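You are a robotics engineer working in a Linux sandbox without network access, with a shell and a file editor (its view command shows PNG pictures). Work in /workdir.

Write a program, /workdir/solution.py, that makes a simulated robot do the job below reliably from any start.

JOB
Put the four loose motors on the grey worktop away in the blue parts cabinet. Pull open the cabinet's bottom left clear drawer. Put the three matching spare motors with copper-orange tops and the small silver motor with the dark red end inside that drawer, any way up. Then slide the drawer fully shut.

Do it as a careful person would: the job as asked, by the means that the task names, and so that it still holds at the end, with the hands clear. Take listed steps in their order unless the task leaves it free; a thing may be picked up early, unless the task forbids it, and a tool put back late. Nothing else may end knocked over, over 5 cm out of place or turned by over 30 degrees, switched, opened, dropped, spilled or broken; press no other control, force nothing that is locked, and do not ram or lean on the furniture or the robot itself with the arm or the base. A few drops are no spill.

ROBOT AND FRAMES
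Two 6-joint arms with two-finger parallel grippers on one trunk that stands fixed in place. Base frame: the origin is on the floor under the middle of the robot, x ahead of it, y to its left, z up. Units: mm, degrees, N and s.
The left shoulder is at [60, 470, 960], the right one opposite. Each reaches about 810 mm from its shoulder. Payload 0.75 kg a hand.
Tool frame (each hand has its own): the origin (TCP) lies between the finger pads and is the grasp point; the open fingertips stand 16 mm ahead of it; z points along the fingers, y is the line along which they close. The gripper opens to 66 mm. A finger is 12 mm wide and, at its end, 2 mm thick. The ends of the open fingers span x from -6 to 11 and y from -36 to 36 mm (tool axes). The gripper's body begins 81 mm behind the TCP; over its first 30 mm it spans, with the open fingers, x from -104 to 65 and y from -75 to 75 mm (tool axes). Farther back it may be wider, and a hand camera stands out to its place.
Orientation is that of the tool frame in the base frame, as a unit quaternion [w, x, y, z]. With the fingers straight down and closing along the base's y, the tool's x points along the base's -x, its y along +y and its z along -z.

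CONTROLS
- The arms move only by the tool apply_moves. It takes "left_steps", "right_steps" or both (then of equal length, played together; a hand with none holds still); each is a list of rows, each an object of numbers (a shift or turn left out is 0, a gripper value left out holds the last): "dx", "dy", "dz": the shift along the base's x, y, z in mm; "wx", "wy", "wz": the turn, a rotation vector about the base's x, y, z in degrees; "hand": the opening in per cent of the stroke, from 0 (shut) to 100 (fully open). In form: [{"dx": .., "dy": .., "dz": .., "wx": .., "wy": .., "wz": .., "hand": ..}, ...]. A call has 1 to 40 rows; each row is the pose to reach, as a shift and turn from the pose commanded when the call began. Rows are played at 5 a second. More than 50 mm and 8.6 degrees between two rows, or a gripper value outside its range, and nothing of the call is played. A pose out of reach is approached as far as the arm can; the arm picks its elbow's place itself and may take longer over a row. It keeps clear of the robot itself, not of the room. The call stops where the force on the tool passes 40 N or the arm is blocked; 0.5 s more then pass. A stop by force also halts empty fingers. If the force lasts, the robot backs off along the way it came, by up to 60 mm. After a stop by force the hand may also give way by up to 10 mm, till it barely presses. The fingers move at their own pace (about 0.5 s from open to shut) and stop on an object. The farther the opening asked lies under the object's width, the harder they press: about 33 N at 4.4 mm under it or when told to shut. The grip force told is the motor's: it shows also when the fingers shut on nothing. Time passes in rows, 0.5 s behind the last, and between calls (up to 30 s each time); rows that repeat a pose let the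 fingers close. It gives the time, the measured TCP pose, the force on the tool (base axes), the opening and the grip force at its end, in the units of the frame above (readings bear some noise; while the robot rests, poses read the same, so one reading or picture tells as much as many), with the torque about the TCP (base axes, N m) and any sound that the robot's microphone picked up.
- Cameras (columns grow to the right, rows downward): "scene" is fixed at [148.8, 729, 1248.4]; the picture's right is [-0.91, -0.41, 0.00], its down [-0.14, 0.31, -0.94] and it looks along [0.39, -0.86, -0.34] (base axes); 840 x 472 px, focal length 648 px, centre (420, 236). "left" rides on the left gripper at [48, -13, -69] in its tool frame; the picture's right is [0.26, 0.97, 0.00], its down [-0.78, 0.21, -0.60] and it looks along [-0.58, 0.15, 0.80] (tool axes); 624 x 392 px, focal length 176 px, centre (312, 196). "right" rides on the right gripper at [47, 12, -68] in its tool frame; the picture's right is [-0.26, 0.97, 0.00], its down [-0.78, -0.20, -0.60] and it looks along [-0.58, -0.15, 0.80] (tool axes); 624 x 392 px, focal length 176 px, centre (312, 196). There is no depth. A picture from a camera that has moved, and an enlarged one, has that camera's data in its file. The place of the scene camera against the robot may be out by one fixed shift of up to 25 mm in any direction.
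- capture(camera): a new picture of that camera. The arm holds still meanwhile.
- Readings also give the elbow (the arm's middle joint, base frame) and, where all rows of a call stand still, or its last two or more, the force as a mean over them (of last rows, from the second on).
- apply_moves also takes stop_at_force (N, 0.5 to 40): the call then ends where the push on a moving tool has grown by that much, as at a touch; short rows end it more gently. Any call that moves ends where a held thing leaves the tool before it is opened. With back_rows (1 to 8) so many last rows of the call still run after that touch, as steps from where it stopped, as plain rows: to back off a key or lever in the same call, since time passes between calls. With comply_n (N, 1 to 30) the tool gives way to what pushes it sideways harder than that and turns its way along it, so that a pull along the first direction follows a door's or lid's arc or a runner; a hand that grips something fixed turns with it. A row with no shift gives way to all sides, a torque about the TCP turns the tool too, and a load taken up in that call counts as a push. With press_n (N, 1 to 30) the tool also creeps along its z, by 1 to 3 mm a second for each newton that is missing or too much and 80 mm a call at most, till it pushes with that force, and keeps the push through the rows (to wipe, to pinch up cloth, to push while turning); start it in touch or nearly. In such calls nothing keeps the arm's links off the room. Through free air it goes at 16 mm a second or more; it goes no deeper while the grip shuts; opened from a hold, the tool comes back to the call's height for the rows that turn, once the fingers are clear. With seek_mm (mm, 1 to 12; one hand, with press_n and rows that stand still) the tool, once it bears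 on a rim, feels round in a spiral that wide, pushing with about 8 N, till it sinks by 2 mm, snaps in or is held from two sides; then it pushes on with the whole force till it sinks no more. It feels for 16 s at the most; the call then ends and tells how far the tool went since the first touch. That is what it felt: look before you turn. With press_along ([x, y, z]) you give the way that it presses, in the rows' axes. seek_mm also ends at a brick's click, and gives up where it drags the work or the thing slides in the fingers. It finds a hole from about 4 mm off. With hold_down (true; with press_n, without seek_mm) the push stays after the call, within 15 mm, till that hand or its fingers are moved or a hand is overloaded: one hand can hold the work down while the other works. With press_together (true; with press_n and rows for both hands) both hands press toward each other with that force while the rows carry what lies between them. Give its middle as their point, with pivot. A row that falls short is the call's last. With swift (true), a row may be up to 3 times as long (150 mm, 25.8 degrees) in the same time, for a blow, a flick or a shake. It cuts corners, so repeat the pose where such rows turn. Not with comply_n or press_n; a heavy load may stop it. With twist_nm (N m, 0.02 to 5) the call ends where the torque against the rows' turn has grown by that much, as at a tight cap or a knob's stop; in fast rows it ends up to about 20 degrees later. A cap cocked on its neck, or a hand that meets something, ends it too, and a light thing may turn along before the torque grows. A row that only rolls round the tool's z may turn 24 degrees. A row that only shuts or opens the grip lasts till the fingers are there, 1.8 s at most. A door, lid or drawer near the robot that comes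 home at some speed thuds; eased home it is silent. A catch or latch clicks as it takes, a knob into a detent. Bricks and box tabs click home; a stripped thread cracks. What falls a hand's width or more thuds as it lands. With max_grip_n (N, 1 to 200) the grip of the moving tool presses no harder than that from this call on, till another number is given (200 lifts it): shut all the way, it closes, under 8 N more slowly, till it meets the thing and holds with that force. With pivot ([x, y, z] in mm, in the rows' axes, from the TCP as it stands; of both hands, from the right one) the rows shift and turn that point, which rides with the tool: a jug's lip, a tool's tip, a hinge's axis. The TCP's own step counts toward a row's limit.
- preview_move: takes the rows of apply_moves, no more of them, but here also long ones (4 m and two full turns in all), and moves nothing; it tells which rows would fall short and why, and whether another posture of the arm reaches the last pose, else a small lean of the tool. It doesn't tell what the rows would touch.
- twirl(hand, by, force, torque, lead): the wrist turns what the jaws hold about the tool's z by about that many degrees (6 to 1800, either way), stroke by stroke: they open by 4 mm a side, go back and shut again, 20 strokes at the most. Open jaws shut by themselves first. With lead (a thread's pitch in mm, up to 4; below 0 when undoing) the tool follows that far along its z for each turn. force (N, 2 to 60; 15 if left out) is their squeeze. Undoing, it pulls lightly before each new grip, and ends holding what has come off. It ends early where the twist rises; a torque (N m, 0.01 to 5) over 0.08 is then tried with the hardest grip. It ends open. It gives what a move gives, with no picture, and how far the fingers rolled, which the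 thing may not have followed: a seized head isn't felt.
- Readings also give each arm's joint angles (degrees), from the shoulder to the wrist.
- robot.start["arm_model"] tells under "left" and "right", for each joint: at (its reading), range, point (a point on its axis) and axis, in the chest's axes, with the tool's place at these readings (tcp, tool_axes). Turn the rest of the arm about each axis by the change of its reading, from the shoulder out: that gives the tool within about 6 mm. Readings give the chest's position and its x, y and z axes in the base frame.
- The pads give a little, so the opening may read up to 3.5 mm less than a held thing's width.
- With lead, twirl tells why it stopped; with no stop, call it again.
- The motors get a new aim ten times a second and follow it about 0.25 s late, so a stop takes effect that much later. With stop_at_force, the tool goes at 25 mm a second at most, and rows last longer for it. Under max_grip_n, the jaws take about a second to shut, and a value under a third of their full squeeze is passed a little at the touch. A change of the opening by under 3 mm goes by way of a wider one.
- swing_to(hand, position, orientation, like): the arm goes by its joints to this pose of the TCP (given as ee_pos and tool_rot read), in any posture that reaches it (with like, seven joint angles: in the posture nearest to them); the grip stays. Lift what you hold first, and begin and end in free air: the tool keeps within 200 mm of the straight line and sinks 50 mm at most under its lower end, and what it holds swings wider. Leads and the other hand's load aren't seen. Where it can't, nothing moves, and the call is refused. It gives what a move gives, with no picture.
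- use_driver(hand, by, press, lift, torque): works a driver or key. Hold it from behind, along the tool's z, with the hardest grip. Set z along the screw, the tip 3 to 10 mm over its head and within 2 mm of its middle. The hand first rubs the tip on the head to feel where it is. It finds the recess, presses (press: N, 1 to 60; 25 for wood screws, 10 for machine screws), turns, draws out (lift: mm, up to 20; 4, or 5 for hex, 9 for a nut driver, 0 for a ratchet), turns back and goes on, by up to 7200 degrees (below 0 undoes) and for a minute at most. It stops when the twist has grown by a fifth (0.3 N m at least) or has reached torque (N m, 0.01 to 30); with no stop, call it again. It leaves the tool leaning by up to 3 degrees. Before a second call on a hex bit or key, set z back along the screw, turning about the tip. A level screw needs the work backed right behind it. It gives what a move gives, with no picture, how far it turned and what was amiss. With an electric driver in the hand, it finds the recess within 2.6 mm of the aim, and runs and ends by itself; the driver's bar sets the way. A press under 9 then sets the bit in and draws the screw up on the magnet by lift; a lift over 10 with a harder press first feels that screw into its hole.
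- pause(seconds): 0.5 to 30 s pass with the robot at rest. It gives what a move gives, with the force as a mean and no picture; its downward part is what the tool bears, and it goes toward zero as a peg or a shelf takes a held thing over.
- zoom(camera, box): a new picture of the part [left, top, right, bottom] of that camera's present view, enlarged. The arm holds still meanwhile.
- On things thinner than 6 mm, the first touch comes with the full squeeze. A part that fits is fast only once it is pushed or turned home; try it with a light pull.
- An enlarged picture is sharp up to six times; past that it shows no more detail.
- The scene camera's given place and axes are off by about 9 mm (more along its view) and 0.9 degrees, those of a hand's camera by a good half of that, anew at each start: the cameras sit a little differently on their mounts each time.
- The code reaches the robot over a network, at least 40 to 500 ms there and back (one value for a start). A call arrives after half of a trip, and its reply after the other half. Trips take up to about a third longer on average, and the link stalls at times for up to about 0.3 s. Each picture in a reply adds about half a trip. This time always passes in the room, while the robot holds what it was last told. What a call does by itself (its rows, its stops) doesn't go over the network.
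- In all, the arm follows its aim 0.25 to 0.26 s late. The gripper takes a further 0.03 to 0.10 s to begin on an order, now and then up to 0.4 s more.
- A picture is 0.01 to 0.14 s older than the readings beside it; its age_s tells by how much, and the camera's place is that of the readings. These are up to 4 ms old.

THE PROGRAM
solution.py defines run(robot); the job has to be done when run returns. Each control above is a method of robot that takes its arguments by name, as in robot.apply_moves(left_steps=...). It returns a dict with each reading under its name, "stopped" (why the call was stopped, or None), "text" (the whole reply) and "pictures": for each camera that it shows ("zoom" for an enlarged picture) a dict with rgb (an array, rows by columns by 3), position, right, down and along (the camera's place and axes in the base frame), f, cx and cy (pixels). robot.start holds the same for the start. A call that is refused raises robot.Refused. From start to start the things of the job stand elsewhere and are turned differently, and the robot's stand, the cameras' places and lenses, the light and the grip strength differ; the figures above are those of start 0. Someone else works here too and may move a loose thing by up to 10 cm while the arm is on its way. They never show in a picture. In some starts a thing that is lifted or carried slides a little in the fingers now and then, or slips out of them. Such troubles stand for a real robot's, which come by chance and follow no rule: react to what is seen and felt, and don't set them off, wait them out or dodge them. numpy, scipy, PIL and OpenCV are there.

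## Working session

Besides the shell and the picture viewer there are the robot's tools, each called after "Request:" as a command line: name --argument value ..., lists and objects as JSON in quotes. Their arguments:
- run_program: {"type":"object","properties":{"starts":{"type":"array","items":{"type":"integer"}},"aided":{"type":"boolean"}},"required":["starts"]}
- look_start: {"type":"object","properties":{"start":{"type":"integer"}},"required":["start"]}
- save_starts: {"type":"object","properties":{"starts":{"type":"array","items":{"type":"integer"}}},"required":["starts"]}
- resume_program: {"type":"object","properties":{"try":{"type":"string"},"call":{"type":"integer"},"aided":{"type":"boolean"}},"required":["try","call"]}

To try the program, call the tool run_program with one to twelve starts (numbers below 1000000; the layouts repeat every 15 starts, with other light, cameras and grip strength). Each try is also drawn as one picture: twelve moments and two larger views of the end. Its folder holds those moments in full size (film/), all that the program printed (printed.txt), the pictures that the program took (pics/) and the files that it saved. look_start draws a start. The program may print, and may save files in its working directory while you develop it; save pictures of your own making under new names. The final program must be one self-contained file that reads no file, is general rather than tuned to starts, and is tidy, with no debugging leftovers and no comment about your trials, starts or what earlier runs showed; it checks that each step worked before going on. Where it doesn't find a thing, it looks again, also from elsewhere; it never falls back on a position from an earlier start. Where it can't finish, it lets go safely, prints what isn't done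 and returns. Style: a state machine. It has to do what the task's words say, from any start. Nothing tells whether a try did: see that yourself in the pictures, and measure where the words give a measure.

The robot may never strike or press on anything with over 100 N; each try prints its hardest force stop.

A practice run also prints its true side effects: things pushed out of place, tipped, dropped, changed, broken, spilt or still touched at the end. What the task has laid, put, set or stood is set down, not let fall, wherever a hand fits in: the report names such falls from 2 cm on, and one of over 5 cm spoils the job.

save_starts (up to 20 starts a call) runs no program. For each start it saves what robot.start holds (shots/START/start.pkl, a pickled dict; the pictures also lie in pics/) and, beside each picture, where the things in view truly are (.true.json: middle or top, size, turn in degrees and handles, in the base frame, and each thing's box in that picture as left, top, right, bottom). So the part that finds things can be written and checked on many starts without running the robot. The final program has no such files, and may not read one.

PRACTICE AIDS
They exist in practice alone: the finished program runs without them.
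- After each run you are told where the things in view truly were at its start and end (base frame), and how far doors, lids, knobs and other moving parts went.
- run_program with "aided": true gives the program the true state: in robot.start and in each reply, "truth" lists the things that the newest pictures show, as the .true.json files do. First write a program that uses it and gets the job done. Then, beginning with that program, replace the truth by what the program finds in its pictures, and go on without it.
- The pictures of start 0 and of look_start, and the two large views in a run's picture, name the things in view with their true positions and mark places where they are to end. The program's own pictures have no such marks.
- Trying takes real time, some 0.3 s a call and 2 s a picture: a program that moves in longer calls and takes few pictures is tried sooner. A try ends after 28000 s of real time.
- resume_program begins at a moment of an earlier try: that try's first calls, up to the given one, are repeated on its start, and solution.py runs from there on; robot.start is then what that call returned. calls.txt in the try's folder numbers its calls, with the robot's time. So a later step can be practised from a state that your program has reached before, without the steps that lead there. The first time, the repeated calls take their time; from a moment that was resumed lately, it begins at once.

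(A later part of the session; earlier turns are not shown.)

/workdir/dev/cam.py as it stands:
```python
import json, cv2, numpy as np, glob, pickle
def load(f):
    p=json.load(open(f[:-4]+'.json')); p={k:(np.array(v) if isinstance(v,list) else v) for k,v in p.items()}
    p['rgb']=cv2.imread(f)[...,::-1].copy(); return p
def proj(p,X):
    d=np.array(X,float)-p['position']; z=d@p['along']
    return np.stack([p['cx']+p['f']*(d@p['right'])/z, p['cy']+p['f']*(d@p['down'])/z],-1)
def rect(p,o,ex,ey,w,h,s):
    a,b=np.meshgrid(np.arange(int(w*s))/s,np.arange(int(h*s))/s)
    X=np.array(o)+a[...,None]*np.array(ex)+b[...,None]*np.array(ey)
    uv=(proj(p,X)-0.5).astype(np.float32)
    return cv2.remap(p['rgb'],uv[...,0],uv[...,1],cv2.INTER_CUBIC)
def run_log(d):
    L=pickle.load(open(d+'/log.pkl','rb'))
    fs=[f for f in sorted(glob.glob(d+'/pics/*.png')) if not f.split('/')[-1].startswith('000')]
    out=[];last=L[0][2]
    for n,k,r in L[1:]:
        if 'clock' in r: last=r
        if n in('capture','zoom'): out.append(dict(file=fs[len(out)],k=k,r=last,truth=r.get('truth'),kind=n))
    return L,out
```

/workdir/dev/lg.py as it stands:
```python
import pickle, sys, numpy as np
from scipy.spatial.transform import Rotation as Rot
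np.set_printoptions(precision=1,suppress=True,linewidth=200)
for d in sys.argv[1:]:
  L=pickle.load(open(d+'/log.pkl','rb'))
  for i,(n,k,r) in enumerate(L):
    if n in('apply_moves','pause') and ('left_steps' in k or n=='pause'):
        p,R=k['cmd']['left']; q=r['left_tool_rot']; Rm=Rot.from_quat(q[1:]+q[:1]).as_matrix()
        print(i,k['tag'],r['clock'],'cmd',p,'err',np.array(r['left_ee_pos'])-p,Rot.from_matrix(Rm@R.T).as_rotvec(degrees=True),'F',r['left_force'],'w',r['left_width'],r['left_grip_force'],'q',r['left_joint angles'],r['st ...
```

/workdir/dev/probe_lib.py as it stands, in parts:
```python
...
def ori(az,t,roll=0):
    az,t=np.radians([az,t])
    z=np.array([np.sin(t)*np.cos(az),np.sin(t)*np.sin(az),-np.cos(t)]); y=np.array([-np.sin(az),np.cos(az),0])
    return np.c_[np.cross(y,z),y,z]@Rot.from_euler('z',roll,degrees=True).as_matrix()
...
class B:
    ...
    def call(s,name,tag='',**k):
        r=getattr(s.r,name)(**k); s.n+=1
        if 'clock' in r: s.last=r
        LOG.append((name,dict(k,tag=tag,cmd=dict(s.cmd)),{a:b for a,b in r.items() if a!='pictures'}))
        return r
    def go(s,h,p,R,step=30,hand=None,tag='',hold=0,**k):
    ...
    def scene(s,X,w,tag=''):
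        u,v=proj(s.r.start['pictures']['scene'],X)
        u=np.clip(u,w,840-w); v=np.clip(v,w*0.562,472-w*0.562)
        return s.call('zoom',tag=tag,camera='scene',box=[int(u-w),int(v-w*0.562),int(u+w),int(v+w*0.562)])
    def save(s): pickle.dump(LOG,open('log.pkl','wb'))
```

View /workdir/dev/m.png

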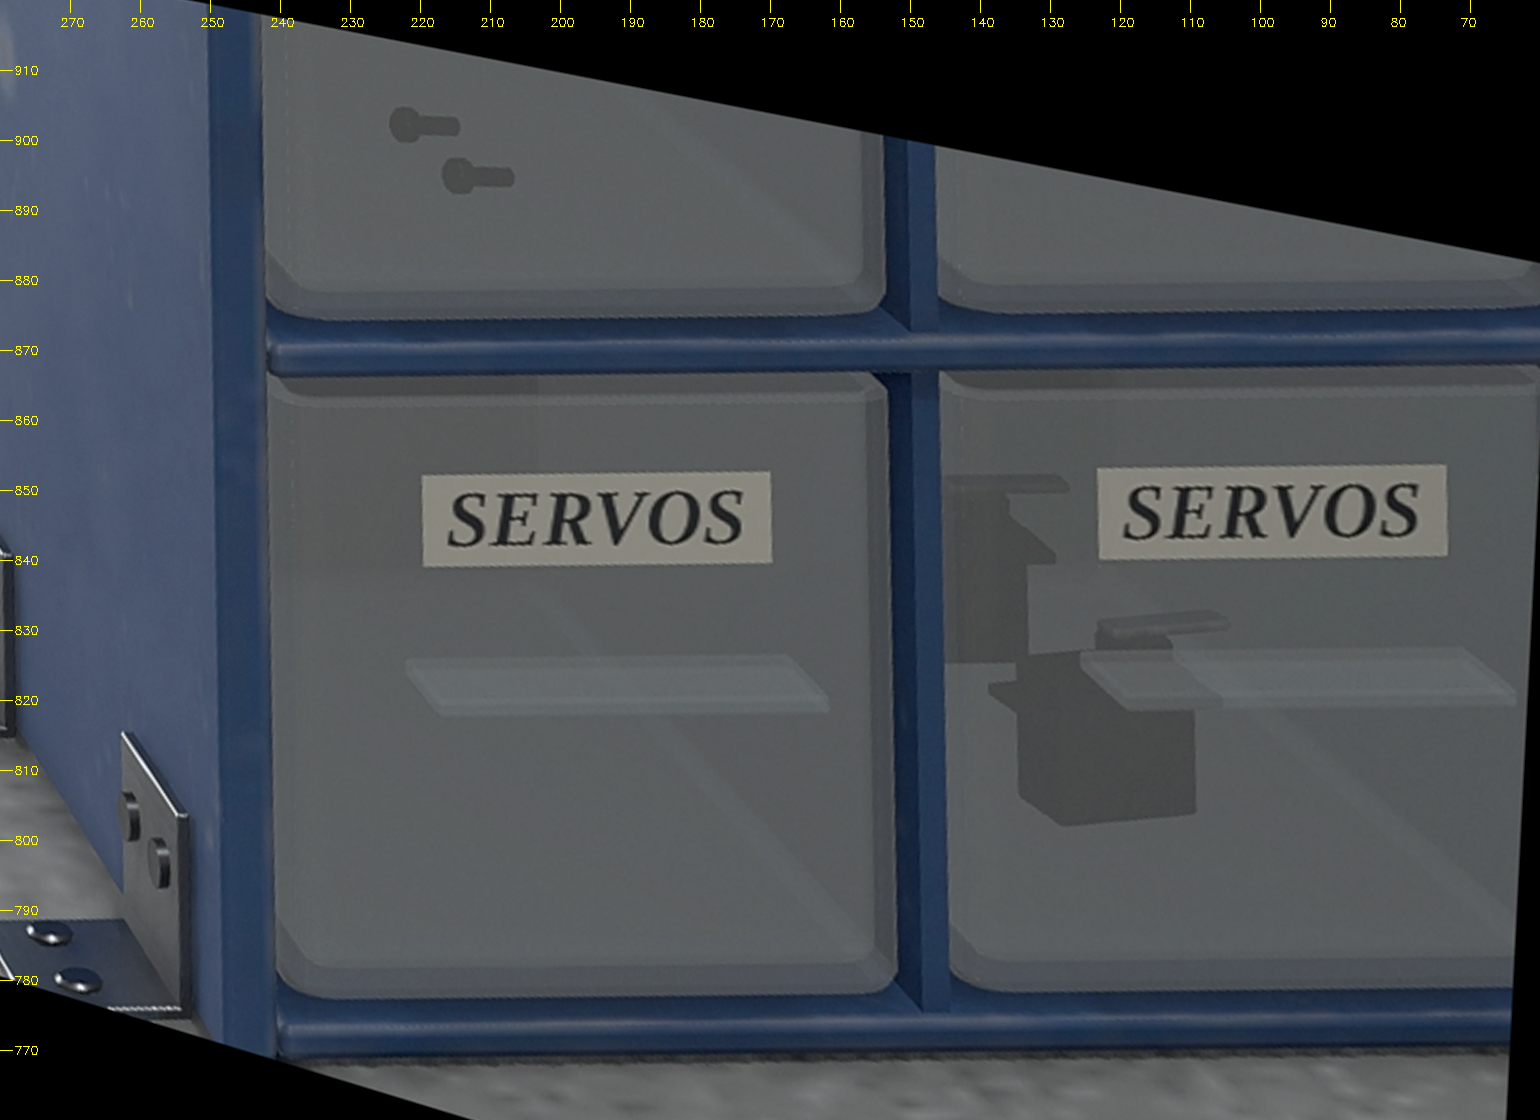

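```bash
cd /workdir/dev; cat > fit0.py <<'E'
from cam import *
from scipy.spatial.transform import Rotation as Rot
from scipy.optimize import least_squares
np.set_printoptions(precision=1,suppress=True,linewidth=200)
PY,PZ=97.0,97.33
def bands():
    S=[]
    for j in range(3):
        for y in [49,-48.5,-145.5,-242.5,-340]:
            for z in (28,52,76): S.append([0,y,z+PZ*j, 0,1,0, 0,0,1])
    for k in range(4):
        for z in [4,101,198.3,296]:
            for y in (-24,0,24): S.append([0,y-PY*k,z, 0,0,1, 0,1,0])
    S=np.array(S,float); return S[:,:3],S[:,3:6],S[:,6:]
P,N,T=bands()
def pix(p,R,c,X):
    d=(X-c)@R; z=np.maximum(d[...,2],1)
    return np.stack([p['cx']+p['f']*d[...,0]/z,p['cy']+p['f']*d[...,1]/z],-1)
def samp(im,uv):
    sh=uv.shape[:-1]; uv=(uv.reshape(-1,uv.shape[-2],2)-0.5).astype(np.float32)
    return cv2.remap(im,uv[...,0],uv[...,1],cv2.INTER_LINEAR,borderMode=cv2.BORDER_CONSTANT,borderValue=float('nan')).reshape(sh)
def blue(p):
    a=cv2.GaussianBlur(p['rgb'].astype(np.float32),(0,0),0.6)
    return np.log((a[...,2]+12)/(a[...,0]+12))
def coarse(p,R,c,B,ang=7,sh=12,n=6000):
    rng=np.random.default_rng(0)
    Bs=cv2.GaussianBlur(B,(0,0),p['f']/176*1.5)
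    X=np.stack([P,P+14*N,P-14*N])
    best=np.zeros((1,6))
    for it,s in enumerate([1,.35,.15]):
        H=best[rng.integers(len(best),size=n//(1+it))]+rng.uniform(-1,1,(n//(1+it),6))*np.array([ang]*3+[sh]*3)*s
        Rs=Rot.from_rotvec(H[:,:3],degrees=True).as_matrix()@R
        d=np.einsum('hpi,hij->hpj',X.reshape(1,-1,3)-(c+H[:,3:])[:,None],Rs); z=np.maximum(d[...,2],1)
        v=samp(Bs,np.stack([p['cx']+p['f']*d[...,0]/z,p['cy']+p['f']*d[...,1]/z],-1)).reshape(len(H),3,-1)
        sc=np.nansum(np.clip(v[:,0]-np.maximum(v[:,1],v[:,2]),-.05,.25),1)
        best=H[np.argsort(-sc)[:12]]
    return Rot.from_rotvec(best[0,:3],degrees=True).as_matrix()@R,c+best[0,3:]
def ridges(p,R,c,B,rng):
    o=np.arange(-rng-14,rng+14.01,.5); t=np.linspace(-10,10,7)
    X=P[:,None,None]+o[None,:,None,None]*N[:,None,None]+t[None,None,:,None]*T[:,None,None]
    pr=samp(B,pix(p,R,c,X)).mean(2)
    out=[]
    for i,v in enumerate(pr):
        if np.isnan(v).any(): continue
        m=np.convolve(v,np.ones(13)/13,'same')
        k=np.arange(28,len(o)-28); s=m[k]-np.maximum(m[k-20],m[k+20]); j=k[np.argmax(s)]
        if s.max()<.15: continue
        base=max(m[j-20],m[j+20]); w=np.clip(v[j-18:j+19]-(base+.35*s.max()),0,.35*s.max())
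        out.append((i,(w*o[j-18:j+19]).sum()/w.sum(),(w>0.15*s.max()).sum()*.5,s.max()))
    return np.array(out)
def labels(p,R,c,rng=3):
    G=np.log(p['rgb'].astype(np.float32)[...,:2].mean(2)+10)
    out=[]
    for j in range(3):
      for k in range(4):
        C=np.array([0,-PY*k,77+PZ*j])
        for n,t,h,l in [((0,1,0),(0,0,1),25,4),((0,-1,0),(0,0,1),25,4),((0,0,1),(0,1,0),6.5,20),((0,0,-1),(0,1,0),6.5,20)]:
            n=np.array(n,float);t=np.array(t,float); o=np.arange(-rng,rng+.01,.25)
            X=C+(h+o)[:,None,None]*n+np.linspace(-l,l,15)[None,:,None]*t
            uv=pix(p,R,c,X); v=samp(G,uv).mean(1)
            res=np.linalg.norm(uv[-1,7]-uv[0,7])/(2*rng)
            if np.isnan(v).any() or res<.9: continue
            g=-np.gradient(v); m=np.argmax(g)
            if m<2 or m>len(o)-3 or g[m]*4/res<.07: continue
            a=slice(max(0,m-4),m+5); w=np.clip(g[a]-.4*g[m],0,None)
            out.append((C+h*n,n,t,(w*o[a]).sum()/w.sum(),res))
    return out
def solve(p,R,c,Pm,Nm,off,w,R0,c0):
    uv=pix(p,R,c,Pm+Nm*off[:,None]); ray=np.c_[(uv-[p['cx'],p['cy']])/p['f'],np.ones(len(uv))]
    def res(x,full=False):
        Rn=Rot.from_rotvec(x[:3],degrees=True).as_matrix()@R; cn=c+x[3:]; d=ray@Rn.T
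        X=cn-d*(cn[0]/d[:,0])[:,None]; r=((X-Pm)*Nm).sum(1)
        if full: return Rn,cn,r
        return np.r_[r*w,Rot.from_matrix(Rn@R0.T).as_rotvec(degrees=True)/8,(cn-c0)/25]
    s=least_squares(res,np.zeros(6),loss='cauchy',f_scale=1.5)
    return res(s.x,True)+(np.sqrt(np.diag(np.linalg.inv(s.jac.T@s.jac))),)
def fit(p,org,use_lab=True):
    R0=np.c_[p['right'],p['down'],p['along']]; R0=Rot.from_matrix(R0).as_matrix(); c0=p['position']-org; B=blue(p)
    R,c=coarse(p,R0,c0,B)
    for rng in (8,5,4):
        m=ridges(p,R,c,B,rng); i=m[:,0].astype(int)
        R,c,r,sd=solve(p,R,c,P[i],N[i],m[:,1],np.ones(len(i)),R0,c0)
    nl=0
    if use_lab:
      for _ in range(2):
        m=ridges(p,R,c,B,4); i=m[:,0].astype(int); L=labels(p,R,c); nl=len(L)
        if nl:
            R,c,r,sd=solve(p,R,c,np.r_[P[i],[l[0] for l in L]],np.r_[N[i],[l[1] for l in L]],np.r_[m[:,1],[l[3] for l in L]],np.r_[np.ones(len(i))*.6,np.ones(nl)*2],R0,c0)
    return dict(R=R,c=c,R0=R0,c0=c0,r=r,sd=sd,m=m,L=L if use_lab else [],nl=nl)
if __name__=='__main__':
    import sys
    allr=[];alll=[]
    for d in sys.argv[1:]:
        L,S=run_log(d)
        for s in S:
            if s['k']['camera']!='left': continue
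            p=load(s['file']); f=fit(p,np.array([640,205.3,780]))
            q=s['r']['left_tool_rot']; Rt=Rot.from_quat(q[1:]+q[:1]).as_matrix(); E=f['R']@f['R0'].T
            tcp=np.array(s['r']['left_ee_pos'])-[640,205.3,780]; t2=f['c']+E@(tcp-f['c0'])
            w=Rot.from_matrix(E).as_rotvec(degrees=True)
            print(s['k']['tag'],s['kind'][:4],len(f['m']),f['nl'],'rot',w,'tool',Rt.T@w,'dcam',f['c']-f['c0'],'dtcp',t2-tcp,'tool',Rt.T@(t2-tcp),'sd',f['sd'],'med %.2f'%np.median(abs(f['r'])))
            i=f['m'][:,0].astype(int); n=len(i)
            sl=((P[i]-f['c'])*N[i]).sum(1)/-f['c'][0]
            if f['nl']>=10:
                allr.append(np.c_[(P[i]*N[i]).sum(1),N[i][:,2],sl,f['r'][:n],f['m'][:,2]])
                alll+= [(l[1][1],l[1][2],r) for l,r in zip(f['L'],f['r'][n:])]
    np.save('allr.npy',np.vstack(allr)); alll=np.array(alll)
    for a,b in[(1,0),(-1,0),(0,1),(0,-1)]: print(a,b,np.round(np.median(alll[(alll[:,0]==a)&(alll[:,1]==b),2]),2))
E
python3 fit0.py ../runs/003_start10 ../runs/003_start6 ../runs/003_start3
```

```text
p0 capt 67 0 rot [ 0.  -1.7  0.8] tool [-0.8 -1.6 -0.6] dcam [-6.7 -2.5 -1.5] dtcp [-5.  -1.6  0.4] tool [ 3.9 -3.2 -1.4] sd [0.1 0.3 0.3 1.5 1.9 1.7] med 0.43
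p0 zoom 43 14 rot [-0.3 -1.4 -0. ] tool [-0.2 -1.4  0.1] dcam [-3.1  3.1  0.6] dtcp [-1.8  2.9  2.2] tool [ 2.   2.1 -2.8] sd [0.2 0.3 0.3 2.2 2.4 1.6] med 0.50
p1 capt 76 1 rot [-0.2 -1.2  0.4] tool [-0.5 -1.1 -0.2] dcam [-5.9 -4.5  1.4] dtcp [-5. -4.  3.] tool [ 0.9 -5.8 -4. ] sd [0.1 0.3 0.3 0.8 1.7 1.6] med 0.58
p1 zoom 50 25 rot [-0.3 -0.7 -0.3] tool [ 0.1 -0.8  0.3] dcam [-0.7  0.1  2.8] dtcp [-0.3 -0.4  3.8] tool [-1.8 -0.6 -3.4] sd [0.1 0.3 0.2 1.1 1.3 1.6] med 0.59
p2 capt 39 4 rot [-0.3 -0.8 -0. ] tool [-0.3 -0.7  0.2] dcam [-2.9 -0.9  2.5] dtcp [-2.3 -1.1  3.5] tool [-0.7 -2.5 -3.5] sd [0.2 0.7 0.4 1.2 2.5 3.8] med 0.92
p2 zoom 10 7 rot [-0.2 -0.6  0.3] tool [-0.3 -0.6 -0.1] dcam [-3.6 -1.   3.8] dtcp [-3.  -0.9  4.6] tool [-0.6 -2.8 -4.8] sd [0.5 1.5 1.2 5.6 6.5 7.2] med 0.37
p3 capt 49 10 rot [-0.6 -1.3 -0.8] tool [ 0.5 -1.4  0.6] dcam [-5.4 -0.  -0.1] dtcp [-5.  -1.4  1.8] tool [ 2.4 -3.1 -3.9] sd [0.1 0.5 0.4 0.9 1.7 2. ] med 0.48
p3 zoom 26 11 rot [-0.1 -1.   0.4] tool [-0.5 -0.9 -0.2] dcam [-4.3 -4.4  1.9] dtcp [-3.7 -3.9  3.2] tool [-0.1 -4.9 -3.8] sd [0.3 1.  0.7 3.  2.8 3.6] med 0.44
p4 capt 48 0 rot [-0.2 -1.2  1. ] tool [-0.4 -1.2 -0.9] dcam [-10.1  -8.3   1.3] dtcp [-9.  -7.2  2.9] tool [ 6.1 -8.8 -5.3] sd [0.2 0.4 0.2 1.1 1.1 2.9] med 0.29
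p4 zoom 15 10 rot [-0.5  0.8 -1.4] tool [1.1 0.7 1.1] dcam [ 4.2  6.5 11. ] dtcp [ 3.5  4.5 10.1] tool [-5.8  5.1 -8.6] sd [0.4 1.3 1.3 4.4 7.9 7.3] med 0.28
p5 capt 63 0 rot [-0.6  0.  -0.5] tool [ 0.8  0.  -0.2] dcam [-10.4  -6.5   1.7] dtcp [-10.3  -7.2   1.5] tool [ 4.7 -7.3 -9.2] sd [0.1 0.2 0.2 0.6 0.8 1.3] med 0.30
p5 zoom 31 15 rot [-0.6 -0.8 -3.5] tool [ 3.2 -0.8  1.5] dcam [-5.8  7.9 -3.1] dtcp [-5.2  2.8 -2. ] tool [ 4.6  2.7 -3.1] sd [0.2 0.7 0.7 1.1 3.2 3.2] med 0.84
p6 capt 47 16 rot [-0.7 -0.4 -2. ] tool [ 2.  -0.5  0.6] dcam [-6.9 -0.7 -0.4] dtcp [-6.5 -3.7  0.1] tool [ 3.6 -3.7 -5.4] sd [0.1 0.3 0.2 0.8 0.9 1.1] med 0.76
p6 zoom 17 4 rot [-0.9 -0.9 -2.2] tool [ 2.3 -0.9  0.5] dcam [-9.4 -0.3 -1.5] dtcp [-9.  -3.5 -0.3] tool [ 5.4 -3.6 -7.2] sd [0.7 1.8 2.6 2.1 8.6 5.6] med 0.42
p7 capt 34 10 rot [-0.4  0.  -1.2] tool [1.2 0.  0.3] dcam [-9.3 -3.3  2.5] dtcp [-9.1 -5.   2.4] tool [ 3.3 -5.1 -8.8] sd [0.3 0.6 0.5 0.8 1.5 2. ] med 0.54
p7 zoom 12 5 rot [-0.5 -1.1 -1.4] tool [ 1.4 -1.1  0.4] dcam [-8.3 -3.2 -1.8] dtcp [-8.1 -5.2 -0.3] tool [ 4.8 -5.3 -6.4] sd [1.1 2.2 2.7 1.2 7.5 5.5] med 0.64
p0 capt 75 0 rot [-1.7 -1.  -2.2] tool [ 1.8 -1.5  1.8] dcam [-7.8 -2.  -3.8] dtcp [-7.4 -6.1 -2.4] tool [ 5.4 -8.2  1.1] sd [0.1 0.2 0.2 1.2 1.5 1.2] med 0.29
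p0 zoom 40 15 rot [-1.8 -0.  -2.5] tool [ 2.3 -0.6  2. ] dcam [-2.7  0.6  1.7] dtcp [-3.2 -3.9  2.1] tool [ 1.1 -4.8 -2.4] sd [0.2 0.4 0.4 2.5 2.5 1.8] med 0.69
p1 capt 78 1 rot [-1.2 -0.9 -1.7] tool [ 1.4 -1.3  1.2] dcam [-6.5 -3.9 -0.8] dtcp [-6.7 -6.8  0.9] tool [ 2.3 -9.  -2.3] sd [0.1 0.3 0.3 0.9 1.6 1.8] med 0.50
p1 zoom 48 24 rot [-1.2 -0.1 -2.2] tool [ 2.  -0.6  1.5] dcam [-1.  -0.7  2.6] dtcp [-1.8 -4.2  3.2] tool [-1.7 -4.6 -2.7] sd [0.1 0.4 0.2 1.2 1.4 1.7] med 0.58
p2 capt 36 8 rot [-1.5 -0.9 -1.5] tool [ 1.  -1.7  1.2] dcam [-4.1 -4.  -0.9] dtcp [-4.6 -6.7  1.3] tool [-1.8 -8.  -0.5] sd [0.2 0.6 0.4 1.1 2.2 3. ] med 0.49
p2 zoom 10 6 rot [-1.9  1.3 -2.1] tool [ 3.  -0.5  1. ] dcam [ 4.2 -0.2  8.8] dtcp [ 1.6 -3.8  9. ] tool [-7.3 -1.6 -6.6] sd [0.9 1.4 1.3 5.6 7.3 7.8] med 0.35
p3 capt 50 12 rot [-1.  -0.8 -2.1] tool [ 1.7 -1.1  1.4] dcam [-3.8 -2.3 -0.2] dtcp [-4.  -5.6  1.1] tool [ 0.9 -6.7 -1.9] sd [0.1 0.4 0.3 0.5 1.5 1.6] med 0.31
p3 zoom 26 9 rot [-0.5 -0.5 -1.1] tool [ 0.9 -0.6  0.7] dcam [-4.  -5.5  2. ] dtcp [-4.1 -7.3  2.8] tool [-0.5 -8.3 -3. ] sd [0.3 1.1 0.7 3.  3.1 3.8] med 0.45
p4 capt 48 1 rot [-1.3 -0.6 -0.8] tool [ 1.4 -0.8  0.3] dcam [-9.3 -9.3 -0.2] dtcp [ -8.9 -11.3   0.5] tool [  6.1 -12.7  -2.7] sd [0.1 0.6 0.3 1.7 2.  4. ] med 0.38
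p4 zoom 15 7 rot [-1.9  1.7 -3. ] tool [3.  1.3 2.1] dcam [ 3.9  5.5 10.6] dtcp [2.3 0.3 8.7] tool [-4.9  0.8 -7.5] sd [0.5 1.3 1.2 4.3 7.8 7.4] med 0.22
p5 capt 63 0 rot [ 0.4  1.6 -1. ] tool [0.6 1.6 0.9] dcam [-9.4 -3.8 -0.1] dtcp [-9.3 -5.3 -2.3] tool [ 7.2 -5.4 -6.2] sd [0.1 0.2 0.2 0.6 0.8 1.2] med 0.20
p5 zoom 29 13 rot [ 0.2  2.5 -1.6] tool [1.2 2.5 1.1] dcam [-5.1 -0.3  3.1] dtcp [-4.9 -2.6 -0.5] tool [ 3.2 -2.7 -3.7] sd [0.2 0.8 0.7 0.8 3.4 3.5] med 0.20
p6 capt 41 15 rot [ 0.2  1.  -2. ] tool [1.5 1.  1.4] dcam [-7.   0.7 -2.2] dtcp [-6.7 -2.3 -3.6] tool [ 6.8 -2.3 -3.3] sd [0.1 0.5 0.3 1.  1.2 1.6] med 0.59
p6 zoom 17 4 rot [ 0.2  0.5 -1.8] tool [1.3 0.5 1.2] dcam [-8.1 -0.2 -3.6] dtcp [-7.8 -2.9 -4.3] tool [ 8.  -2.9 -3.9] sd [0.7 1.7 2.2 2.  7.2 5.3] med 0.28
p7 capt 30 9 rot [ 0.2  0.7 -1.5] tool [1.1 0.7 1. ] dcam [-7.6 -1.8 -2.1] dtcp [-7.3 -4.1 -3.1] tool [ 6.8 -4.1 -4.2] sd [0.2 0.5 0.5 0.8 1.6 1.4] med 0.36
p7 zoom 11 4 rot [ 0.1  0.8 -2.1] tool [1.7 0.8 1.3] dcam [-6.8  0.1 -2. ] dtcp [-6.5 -3.  -3.1] tool [ 6.2 -3.  -3.5] sd [1.5 3.  3.4 2.7 8.7 7.5] med 0.60
p0 capt 71 0 rot [-4.  -2.6  1.9] tool [ 2.3 -3.8 -2.6] dcam [-14.1  -7.3   1.3] dtcp [-11.3  -8.8   5. ] tool [  6.1 -12.2  -6.7] sd [0.1 0.2 0.3 1.4 1.9 1.3] med 0.52
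p0 zoom 47 15 rot [-3.9 -2.2  1.8] tool [ 2.4 -3.4 -2.5] dcam [-12.6  -6.    5.3] dtcp [-10.2  -7.5   8.5] tool [  4.7 -10.6  -9.9] sd [0.2 0.4 0.3 2.2 2.5 1.9] med 0.59
p1 capt 74 0 rot [-4.4 -1.7  1.5] tool [ 2.  -3.5 -2.9] dcam [-15.7 -10.1   6.1] dtcp [-14.2 -10.6  10. ] tool [  2.2 -15.8 -12.6] sd [0.1 0.2 0.2 0.7 1.3 1.4] med 0.45
p1 zoom 52 21 rot [-4.4 -1.   0.9] tool [ 2.6 -2.8 -2.6] dcam [-10.3  -6.2   8.7] dtcp [-9.4 -7.5 11.8] tool [ -1.3 -11.  -12.7] sd [0.1 0.3 0.2 1.1 1.3 1.6] med 0.53
p2 capt 39 4 rot [-3.7 -0.   2.6] tool [ 1.3 -2.7 -3.4] dcam [-10.6 -12.5  12.2] dtcp [ -8.7 -12.4  14.9] tool [ -8.6 -15.1 -12.4] sd [0.2 0.7 0.4 0.9 2.8 4.2] med 0.44
p2 zoom 13 7 rot [-4.3  0.7  1.5] tool [ 2.6 -2.5 -2.8] dcam [-4.7 -4.8 13.5] dtcp [-4.1 -6.3 16. ] tool [ -8.1  -7.5 -13.8] sd [0.5 1.2 1.2 4.8 6.5 6.2] med 0.24
p3 capt 54 9 rot [-4.8 -1.3  0.4] tool [ 3.1 -2.9 -2.7] dcam [-14.1  -7.6   7.1] dtcp [-13.3  -9.2  10.3] tool [  1.8 -13.4 -13.7] sd [0.1 0.4 0.3 0.7 1.3 1.7] med 0.44
p3 zoom 31 15 rot [-4.3 -0.6  1.2] tool [ 2.4 -2.1 -3.2] dcam [-11.6 -10.3   9.8] dtcp [-11.  -10.7  11.9] tool [ -1.4 -13.9 -13.4] sd [0.2 0.5 0.4 1.3 1.8 2.1] med 0.36
p4 capt 50 0 rot [-3.9 -1.9  2.7] tool [ 2.4 -2.6 -3.8] dcam [-15.9 -16.4   8.3] dtcp [-14.3 -16.3  10.7] tool [  6.9 -18.5 -13.9] sd [0.1 0.4 0.2 1.1 1.3 2.9] med 0.24
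p4 zoom 19 8 rot [-4.5 -0.2  0.5] tool [ 3.9 -1.  -1.9] dcam [-3.2 -1.1 15.9] dtcp [-3.1 -4.2 16.2] tool [ -3.3  -4.6 -16. ] sd [0.4 1.2 1.2 4.2 7.9 7.1] med 0.29
p5 capt 62 0 rot [-4.1  1.5 -0.2] tool [ 2.5  1.5 -3.3] dcam [-25.2 -13.2   3.2] dtcp [-25.2 -13.5   0.2] tool [ 14.3 -13.7 -20.6] sd [0.1 0.3 0.2 0.5 0.8 1.5] med 0.30
p5 zoom 32 17 rot [-4.4 -0.2 -3. ] tool [ 5.  -0.2 -1.8] dcam [-22.2   0.3  -5.3] dtcp [-21.7  -4.2  -5.8] tool [ 17.2  -4.3 -14.4] sd [0.2 0.7 0.7 1.5 3.4 3.3] med 0.64
p6 capt 44 19 rot [-4.2  1.5 -1.2] tool [ 3.4  1.5 -2.7] dcam [-22.2  -8.3   3.4] dtcp [-22.  -10.2   0.3] tool [ 12.4 -10.3 -18.1] sd [0.1 0.2 0.2 0.7 0.9 1.1] med 0.68
p6 zoom 19 6 rot [-4.3  2.8 -0.7] tool [ 3.1  2.8 -3.1] dcam [-20.1  -9.9   7.5] dtcp [-20.1 -11.2   2.5] tool [  9.5 -11.2 -17.9] sd [0.3 0.8 1.1 1.  4.  3. ] med 0.57
p7 capt 34 10 rot [-4.3  0.3 -1.8] tool [ 4.   0.3 -2.5] dcam [-22.1  -7.4   0.6] dtcp [-21.8 -10.   -0.7] tool [ 13.  -10.2 -17.4] sd [0.2 0.6 0.5 0.9 1.8 1.8] med 0.61
p7 zoom 15 4 rot [-4.9 -1.3 -2.9] tool [ 5.2 -1.3 -2.3] dcam [-23.9  -4.3  -4. ] dtcp [-23.4  -8.5  -2.9] tool [ 15.8  -8.7 -17.4] sd [0.8 2.7 2.4 2.3 6.8 7.6] med 0.35
1 0 -0.0
-1 0 0.31
0 1 0.13
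0 -1 0.09
```

```bash
cd /workdir
cat > dev/p2.py <<'E'
def run(robot):
    b=B(robot)
    T={t['name']:t for t in robot.start['truth']}
    h=np.array(T['bottom left parts cabinet drawer']['handles'][0])
    b.go('right',[250,-380,1060],ori(20,0))
    def shot(tag):
        b.call('capture',tag=tag,camera='left')
        for x in (52,312):
            for y in (30,196):
                b.call('zoom',tag=tag,camera='left',box=[x,y,x+260,y+163])
    P=[((-280,-60,220),-15,55,0),((-250,-80,190),-20,20,0),((-200,-100,130),-25,30,0),((-200,-200,90),-40,35,0),((-150,-190,100),-20,45,0),((-140,-130,70),-20,35,0),((-140,-130,90),-20,25,-40),((-200,-80,90),-20,25,30),
       ((-260,20,70),-10,20,0),((-200,40,80),-20,40,0),((-150,0,60),0,55,0),((-90,0,40),0,55,0),((-50,0,20),0,55,0),((-120,0,40),0,55,0),((-120,0,120),0,30,0),((-120,-30,90),-10,30,0)]
    for k,(off,az,t,ro) in enumerate(P):
        b.go('left',h+off,ori(az,t,ro),tag='p%d'%k,hold=1)
        shot('p%d'%k)
    c=robot.start['pictures']['scene']['position']
    p=h+[-230,-50,130]
    a=np.degrees(np.arctan2(*(c-p)[1::-1])); a=(a+90+90)%180-90
    for da in (0,90):
        for hand in (100,42,0):
            b.go('left',p,ori(a+(da if a<-30 else -da),0),hand=hand,hold=4,tag='g')
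            b.scene(p+[0,0,75],150,tag='g')
            if da==0: b.call('capture',tag='f%d'%hand,camera='left'); b.call('zoom',tag='f%d'%hand,camera='left',box=[220,105,400,218])
    b.save()
E
cat dev/probe_lib.py dev/p2.py > solution.py
```

```text
(no output)
```

Request:
run_program --starts '[3,13,5]' --aided true

```text
start 3: the program ran to its end; ended at 61 s after 115 calls; force stops 0; side effects: none; picture: runs/004_start3/film.png
truly, at the start (base frame, mm): bottom left parts cabinet drawer middle [715.0, 205.0, 820.0], slid to 0.0 (shut 0.0, open 125.0); spare motor middle [374.0, 180.0, 799.0], turned -51.0 degrees; spare motor middle [412.0, 19.0, 799.0], turned -128.0 degrees; spare motor middle [497.0, 141.0, 799.0], turned 9.0 degrees; small brushed motor middle [464.0, 89.0, 792.0], turned -64.0 degrees; pen pot middle [420.0, -120.0, 829.0], turned -90.0 degrees; pencil middle [550.0, 34.0, 784.0], turned -78.0 degrees; kitchen scale tare button middle [268.0, 414.0, 769.0], slid to -0.0 (shut 0.0, open 2.0); top right parts cabinet drawer middle [715.0, -86.0, 1015.0], slid to 0.0 (shut 0.0, open 125.0); top third parts cabinet drawer middle [715.0, 11.0, 1015.0], slid to 0.0 (shut 0.0, open 125.0); top left parts cabinet drawer middle [715.0, 205.0, 1015.0], slid to 0.0 (shut 0.0, open 125.0); top second parts cabinet drawer middle [715.0, 108.0, 1015.0], slid to 0.0 (shut 0.0, open 125.0); middle right parts cabinet drawer middle [715.0, -86.0, 917.0], slid to 0.0 (shut 0.0, open 125.0); middle third parts cabinet drawer middle [715.0, 11.0, 917.0], slid to 0.0 (shut 0.0, open 125.0)
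truly, at the end (base frame, mm): bottom left parts cabinet drawer middle [715.0, 205.0, 820.0], slid to 0.0 (shut 0.0, open 125.0); spare motor middle [374.0, 180.0, 799.0], turned -51.0 degrees; spare motor middle [412.0, 19.0, 799.0], turned -128.0 degrees; spare motor middle [497.0, 141.0, 799.0], turned 9.0 degrees; small brushed motor middle [464.0, 89.0, 792.0], turned -64.0 degrees; pencil middle [550.0, 34.0, 784.0], turned -78.0 degrees; pen pot middle [420.0, -120.0, 829.0], turned -90.0 degrees; top second parts cabinet drawer middle [715.0, 108.0, 1015.0], slid to 0.0 (shut 0.0, open 125.0); middle second parts cabinet drawer middle [715.0, 108.0, 917.0], slid to 0.0 (shut 0.0, open 125.0); top left parts cabinet drawer middle [715.0, 205.0, 1015.0], slid to 0.0 (shut 0.0, open 125.0); middle left parts cabinet drawer middle [715.0, 205.0, 917.0], slid to 0.0 (shut 0.0, open 125.0); top drawer middle [511.0, 60.0, 668.0], slid to 0.0 (shut 0.0, open 365.0); top third parts cabinet drawer middle [715.0, 11.0, 1015.0], slid to 0.0 (shut 0.0, open 125.0); middle third parts cabinet drawer middle [715.0, 11.0, 917.0], slid to 0.0 (shut 0.0, open 125.0); bottom second parts cabinet drawer middle [715.0, 108.0, 820.0], slid to 0.0 (shut 0.0, open 125.0); kitchen scale tare button middle [268.0, 414.0, 769.0], slid to -0.0 (shut 0.0, open 2.0)
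truly, parts that move: bottom left parts cabinet drawer slides from 0 (shut) to 125 (open) mm: 0 at the start, 0 to 0 on the way, 0 at the end; kitchen scale tare button slides from 0 (shut) to 2 (open) mm: -0 at the start, -0 to -0 on the way, -0 at the end; top right parts cabinet drawer slides from 0 (shut) to 125 (open) mm: 0 at the start, 0 to 0 on the way, 0 at the end; top third parts cabinet drawer slides from 0 (shut) to 125 (open) mm: 0 at the start, 0 to 0 on the way, 0 at the end; top left parts cabinet drawer slides from 0 (shut) to 125 (open) mm: 0 at the start, 0 to 0 on the way, 0 at the end; top second parts cabinet drawer slides from 0 (shut) to 125 (open) mm: 0 at the start, 0 to 0 on the way, 0 at the end; middle right parts cabinet drawer slides from 0 (shut) to 125 (open) mm: 0 at the start, 0 to 0 on the way, 0 at the end; middle third parts cabinet drawer slides from 0 (shut) to 125 (open) mm: 0 at the start, 0 to 0 on the way, 0 at the end

start 13: the program ran to its end; ended at 54 s after 115 calls; force stops 0; side effects: none; picture: runs/004_start13/film.png
truly, at the start (base frame, mm): bottom left parts cabinet drawer middle [715.0, 205.0, 820.0], slid to 0.0 (shut 0.0, open 125.0); spare motor middle [411.0, 242.0, 799.0], turned -49.0 degrees; spare motor middle [369.0, 82.0, 799.0], turned -124.0 degrees; spare motor middle [429.0, 123.0, 799.0], turned -135.0 degrees; small brushed motor middle [504.0, 68.0, 792.0], turned -90.0 degrees; pen pot middle [420.0, -120.0, 829.0], turned -90.0 degrees; kitchen scale tare button middle [268.0, 414.0, 769.0], slid to -0.0 (shut 0.0, open 2.0); pencil middle [550.0, 43.0, 784.0], turned -78.0 degrees; top left parts cabinet drawer middle [715.0, 205.0, 1015.0], slid to 0.0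 (shut 0.0, open 125.0); kitchen scale middle [350.0, 475.0, 759.0], turned -86.0 degrees; top second parts cabinet drawer middle [715.0, 108.0, 1015.0], slid to 0.0 (shut 0.0, open 125.0); middle left parts cabinet drawer middle [715.0, 205.0, 917.0], slid to 0.0 (shut 0.0, open 125.0); top third parts cabinet drawer middle [715.0, 11.0, 1015.0], slid to 0.0 (shut 0.0, open 125.0); top right parts cabinet drawer middle [715.0, -86.0, 1015.0], slid to 0.0 (shut 0.0, open 125.0)
truly, at the end (base frame, mm): bottom left parts cabinet drawer middle [715.0, 205.0, 820.0], slid to 0.0 (shut 0.0, open 125.0); spare motor middle [411.0, 242.0, 799.0], turned -49.0 degrees; spare motor middle [369.0, 82.0, 799.0], turned -124.0 degrees; spare motor middle [429.0, 123.0, 799.0], turned -135.0 degrees; small brushed motor middle [504.0, 68.0, 792.0], turned -90.0 degrees; pencil middle [550.0, 43.0, 784.0], turned -78.0 degrees; pen pot middle [420.0, -120.0, 829.0], turned -90.0 degrees; middle second parts cabinet drawer middle [715.0, 108.0, 917.0], slid to 0.0 (shut 0.0, open 125.0); middle left parts cabinet drawer middle [715.0, 205.0, 917.0], slid to 0.0 (shut 0.0, open 125.0); top second parts cabinet drawer middle [715.0, 108.0, 1015.0], slid to 0.0 (shut 0.0, open 125.0); top left parts cabinet drawer middle [715.0, 205.0, 1015.0], slid to 0.0 (shut 0.0, open 125.0); top drawer middle [511.0, 60.0, 668.0], slid to 0.0 (shut 0.0, open 365.0); small servo middle [697.0, 106.0, 806.0], turned -80.0 degrees; middle third parts cabinet drawer middle [715.0, 11.0, 917.0], slid to 0.0 (shut 0.0, open 125.0); bottom second parts cabinet drawer middle [715.0, 108.0, 820.0], slid to 0.0 (shut 0.0, open 125.0); top third parts cabinet drawer middle [715.0, 11.0, 1015.0], slid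 to 0.0 (shut 0.0, open 125.0)
truly, parts that move: bottom left parts cabinet drawer slides from 0 (shut) to 125 (open) mm: 0 at the start, 0 to 0 on the way, 0 at the end; kitchen scale tare button slides from 0 (shut) to 2 (open) mm: -0 at the start, -0 to -0 on the way, -0 at the end; top left parts cabinet drawer slides from 0 (shut) to 125 (open) mm: 0 at the start, 0 to 0 on the way, 0 at the end; top second parts cabinet drawer slides from 0 (shut) to 125 (open) mm: 0 at the start, 0 to 0 on the way, 0 at the end; middle left parts cabinet drawer slides from 0 (shut) to 125 (open) mm: 0 at the start, 0 to 0 on the way, 0 at the end; top third parts cabinet drawer slides from 0 (shut) to 125 (open) mm: 0 at the start, 0 to 0 on the way, 0 at the end; top right parts cabinet drawer slides from 0 (shut) to 125 (open) mm: 0 at the start, 0 to 0 on the way, 0 at the end; middle second parts cabinet drawer slides from 0 (shut) to 125 (open) mm: 0 at the start, 0 to 0 on the way, 0 at the end

start 5: the program ran to its end; ended at 67 s after 115 calls; force stops 0; side effects: none; picture: runs/004_start5/film.png
truly, at the start (base frame, mm): bottom left parts cabinet drawer middle [715.0, 256.0, 820.0], slid to 0.0 (shut 0.0, open 125.0); spare motor middle [331.0, 204.0, 799.0], turned 2.0 degrees; spare motor middle [459.0, 95.0, 799.0], turned -69.0 degrees; spare motor middle [488.0, 236.0, 799.0], turned 8.0 degrees; small brushed motor middle [490.0, 170.0, 792.0], turned 157.0 degrees; top left parts cabinet drawer middle [715.0, 256.0, 1015.0], slid to 0.0 (shut 0.0, open 125.0); kitchen scale tare button middle [268.0, 464.0, 769.0], slid to -0.0 (shut 0.0, open 2.0); middle left parts cabinet drawer middle [715.0, 256.0, 917.0], slid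 to 0.0 (shut 0.0, open 125.0); kitchen scale middle [350.0, 525.0, 759.0], turned -86.0 degrees; top second parts cabinet drawer middle [715.0, 159.0, 1015.0], slid to 0.0 (shut 0.0, open 125.0); pencil middle [550.0, 164.0, 784.0], turned -78.0 degrees; steel parts dish middle [545.0, 550.0, 767.0], turned -90.0 degrees; middle second parts cabinet drawer middle [715.0, 159.0, 917.0], slid to 0.0 (shut 0.0, open 125.0); test button middle [413.0, 643.0, 771.0], slid to -0.0 (shut 0.0, open 3.0); sprung minus contact middle [368.0, 649.0, 776.0], slid to -0.0 (shut 0.0, open 5.0); desk lamp middle [701.0, 520.0, 978.0], turned -115.0 degrees
truly, at the end (base frame, mm): bottom left parts cabinet drawer middle [715.0, 256.0, 820.0], slid to 0.0 (shut 0.0, open 125.0); spare motor middle [331.0, 204.0, 799.0], turned 2.0 degrees; spare motor middle [459.0, 95.0, 799.0], turned -69.0 degrees; spare motor middle [488.0, 236.0, 799.0], turned 8.0 degrees; small brushed motor middle [490.0, 170.0, 792.0], turned 157.0 degrees; pencil middle [550.0, 164.0, 784.0], turned -78.0 degrees; pen pot middle [420.0, -70.0, 829.0], turned -90.0 degrees; middle second parts cabinet drawer middle [715.0, 159.0, 917.0], slid to 0.0 (shut 0.0, open 125.0); middle left parts cabinet drawer middle [715.0, 256.0, 917.0], slid to 0.0 (shut 0.0, open 125.0); top second parts cabinet drawer middle [715.0, 159.0, 1015.0], slid to 0.0 (shut 0.0, open 125.0); top left parts cabinet drawer middle [715.0, 256.0, 1015.0], slid to 0.0 (shut 0.0, open 125.0); top drawer middle [511.0, 110.0, 668.0], slid to 0.0 (shut 0.0, open 365.0); kitchen scale tare button middle [268.0, 464.0, 769.0], slid to -0.0 (shut 0.0, open 2.0); bottom second parts cabinet drawer middle [715.0, 159.0, 820.0], slid to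 0.0 (shut 0.0, open 125.0); middle third parts cabinet drawer middle [715.0, 62.0, 917.0], slid to 0.0 (shut 0.0, open 125.0); top third parts cabinet drawer middle [715.0, 62.0, 1015.0], slid to 0.0 (shut 0.0, open 125.0)
truly, parts that move: bottom left parts cabinet drawer slides from 0 (shut) to 125 (open) mm: 0 at the start, 0 to 0 on the way, 0 at the end; top left parts cabinet drawer slides from 0 (shut) to 125 (open) mm: 0 at the start, 0 to 0 on the way, 0 at the end; kitchen scale tare button slides from 0 (shut) to 2 (open) mm: -0 at the start, -0 to -0 on the way, -0 at the end; middle left parts cabinet drawer slides from 0 (shut) to 125 (open) mm: 0 at the start, 0 to 0 on the way, 0 at the end; top second parts cabinet drawer slides from 0 (shut) to 125 (open) mm: 0 at the start, 0 to 0 on the way, 0 at the end; middle second parts cabinet drawer slides from 0 (shut) to 125 (open) mm: 0 at the start, 0 to 0 on the way, 0 at the end; test button slides from 0 (shut) to 3 (open) mm: -0 at the start, -0 to -0 on the way, -0 at the end; sprung minus contact slides from 0 (shut) to 5 (open) mm: -0 at the start, -0 to -0 on the way, -0 at the end
```

```bash
cd /workdir/dev; cat > fit1.py <<'E'
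from fit0 import *
import sys
def rays(p,uv): return np.c_[(uv-[p['cx'],p['cy']])/p['f'],np.ones(len(uv))]
def labels2(p,R,c,rng=2.5):
    G=np.log(p['rgb'].astype(np.float32)[...,:2].mean(2)+10)
    out=[]
    for j in range(3):
      for k in range(4):
        C=np.array([0,-PY*k,77+PZ*j]); es=[]
        for n,t,h,l in [((0,1,0),(0,0,1),25,4.5),((0,-1,0),(0,0,1),25,4.5),((0,0,1),(0,1,0),6.5,22),((0,0,-1),(0,1,0),6.5,22)]:
            n=np.array(n,float);t=np.array(t,float); o=np.arange(-rng,rng+.01,.125)
            X=C+(h+o)[:,None,None]*n+np.linspace(-l,l,25)[None,:,None]*t
            uv=pix(p,R,c,X); v=samp(G,uv).mean(1)
            res=np.linalg.norm(uv[-1,12]-uv[0,12])/(2*rng)
            if np.isnan(v).any() or res<1.0: break
            g=-np.gradient(v); m=np.argmax(g)
            if m<3 or m>len(o)-4 or g[m]*8/res<.06: break
            a=slice(max(0,m-8),m+9); w=np.clip(g[a]-.5*g[m],0,None)
            es.append((w*o[a]).sum()/w.sum())
        if len(es)==4 and abs(es[0]+es[1])<1.5 and abs(es[2]+es[3])<1.5:
            uv=pix(p,R,c,C+[0,(es[0]-es[1])/2,(es[2]-es[3])/2])
            out.append(np.r_[j,k,rays(p,uv[None])[0],es[0]+es[1],es[2]+es[3]])
    return out
def solve_l(A,R,c):
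    C=np.c_[0*A[:,0],-PY*A[:,1],77+PZ*A[:,0]]
    def res(x,full=False):
        Rn=Rot.from_rotvec(x[:3],degrees=True).as_matrix()@R; cn=c+x[3:]; d=A[:,2:5]@Rn.T
        X=cn-d*(cn[0]/d[:,0])[:,None]; r=(X-C)[:,1:]
        return (Rn,cn,r) if full else np.r_[r.ravel()/.3,x/[2,2,2,10,10,10]]
    s=least_squares(res,np.zeros(6),loss='cauchy')
    return res(s.x,True)+(np.sqrt(np.diag(np.linalg.inv(s.jac.T@s.jac))),)
if __name__=='__main__':
  OUT=[]
  for d in sys.argv[1:]:
    L,S=run_log(d)
    org=np.array([t for t in L[0][2]['truth'] if 'bottom left' in t['name']][0]['centre'])+[-75,0,-40]
    for k in range(16):
        G=[s for s in S if s['k']['tag']=='p%d'%k]; ps=[load(s['file']) for s in G]
        f=fit(ps[0],org); R,c=f['R'],f['c']
        for it in range(3):
            A=np.array(sum([labels2(p,R,c) for p in ps[::-1]],[]))
            if len(A)<4: break
            A=A[np.unique(A[:,0]*4+A[:,1],return_index=True)[1]]
            R,c,r,sd=solve_l(A,R,c)
        if len(A)<4: print(k,'few',len(A)); continue
        w=Rot.from_matrix(R@f['R0'].T).as_rotvec(degrees=True)
        print(k,len(A),'rot',w,'dc',c-f['c0'],'vs ridge',Rot.from_matrix(R@f['R'].T).as_rotvec(degrees=True),c-f['c'],'sd',sd,'rms %.2f'%np.sqrt((r**2).mean()),np.round(np.median(A[:,5:],0),2).tolist())
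        OUT.append(dict(d=d,k=k,R=R,c=c,A=A,r=r,sd=sd,files=[s['file'] for s in G],read=G[0]['r'],org=org,R0=f['R0'],c0=f['c0'],model=L[0][2]['arm_model']))
  pickle.dump(OUT,open('poses.pkl','wb'))
E
python3 fit1.py ../runs/004_start3 ../runs/004_start13 ../runs/004_start5
```

```text
0 few 0
1 few 0
2 few 1
3 few 1
4 6 rot [-4.7 -0.2 -0.3] dc [-14.3  -9.8   6.6] vs ridge [ 0.  -0.3  0.2] [ 4.  -1.1 -2.8] sd [0.1 0.3 0.3 0.4 1.3 1.2] rms 0.02 [0.06, 0.08]
5 few 2
6 few 1
7 few 0
8 few 1
9 few 0
10 few 0
11 few 1
12 few 0
13 few 0
14 few 1
15 few 2
0 8 rot [ 1.9 -3.5 -3.1] dc [-3.6 -8.8  2.7] vs ridge [-0.   0.4 -0.4] [6.3 3.1 2.3] sd [0.1 0.3 0.2 0.9 1.6 1.7] rms 0.03 [0.15, 0.15]
1 few 1
2 few 3
3 few 3
4 9 rot [ 2.4 -3.1 -3.2] dc [-6.5 -8.5  0. ] vs ridge [0.3 0.1 0.2] [ 3.9 -1.5  0.1] sd [0.  0.2 0.1 0.2 0.7 0.9] rms 0.07 [0.09, 0.11]
5 few 2
6 few 2
7 few 0
8 few 0
9 few 0
10 few 0
11 few 0
12 few 1
13 few 0
14 few 2
15 few 2
0 few 3
1 few 0
2 few 1
3 few 1
4 few 2
5 few 2
6 few 3
7 few 0
8 few 0
9 few 0
10 few 0
11 few 1
12 few 1
13 few 0
14 few 2
15 few 3
```

```bash
cd /workdir/dev; cat > t2.py <<'E'
from fit1 import *
L,S=run_log('../runs/004_start13'); org=np.array([640,205,780.])
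ims=[]
for k in (4,11):
    G=[s for s in S if s['k']['tag']=='p%d'%k]; ps=[load(s['file']) for s in G]
    f=fit(ps[0],org); R,c=f['R'],f['c']
    print(c)
    M=0
    for p in ps:
        p=dict(p,position=c,right=R[:,0],down=R[:,1],along=R[:,2]); im=rect(p,[0,70,215],[0,-1,0],[0,0,-1],430,230,3.5)
        M=np.where(cv2.erode(im,np.ones((5,5))).sum(2,keepdims=True)>0,im,M)
    M=(255*(M/255.)**.7).astype(np.uint8)
    for j in range(2):
        for kk in range(4): cv2.rectangle(M,(int((45+97*kk)*3.5),int((215-83.5-97.33*j)*3.5)),(int((95+97*kk)*3.5),int((215-70.5-97.33*j)*3.5)),(255,0,0))
    ims.append(M)
cv2.imwrite('m.png',np.vstack(ims)[...,::-1])
E
python3 t2.py
```

```text
[-252.5 -176.9  169.1]
[-195.9  -21.6   96.7]
```

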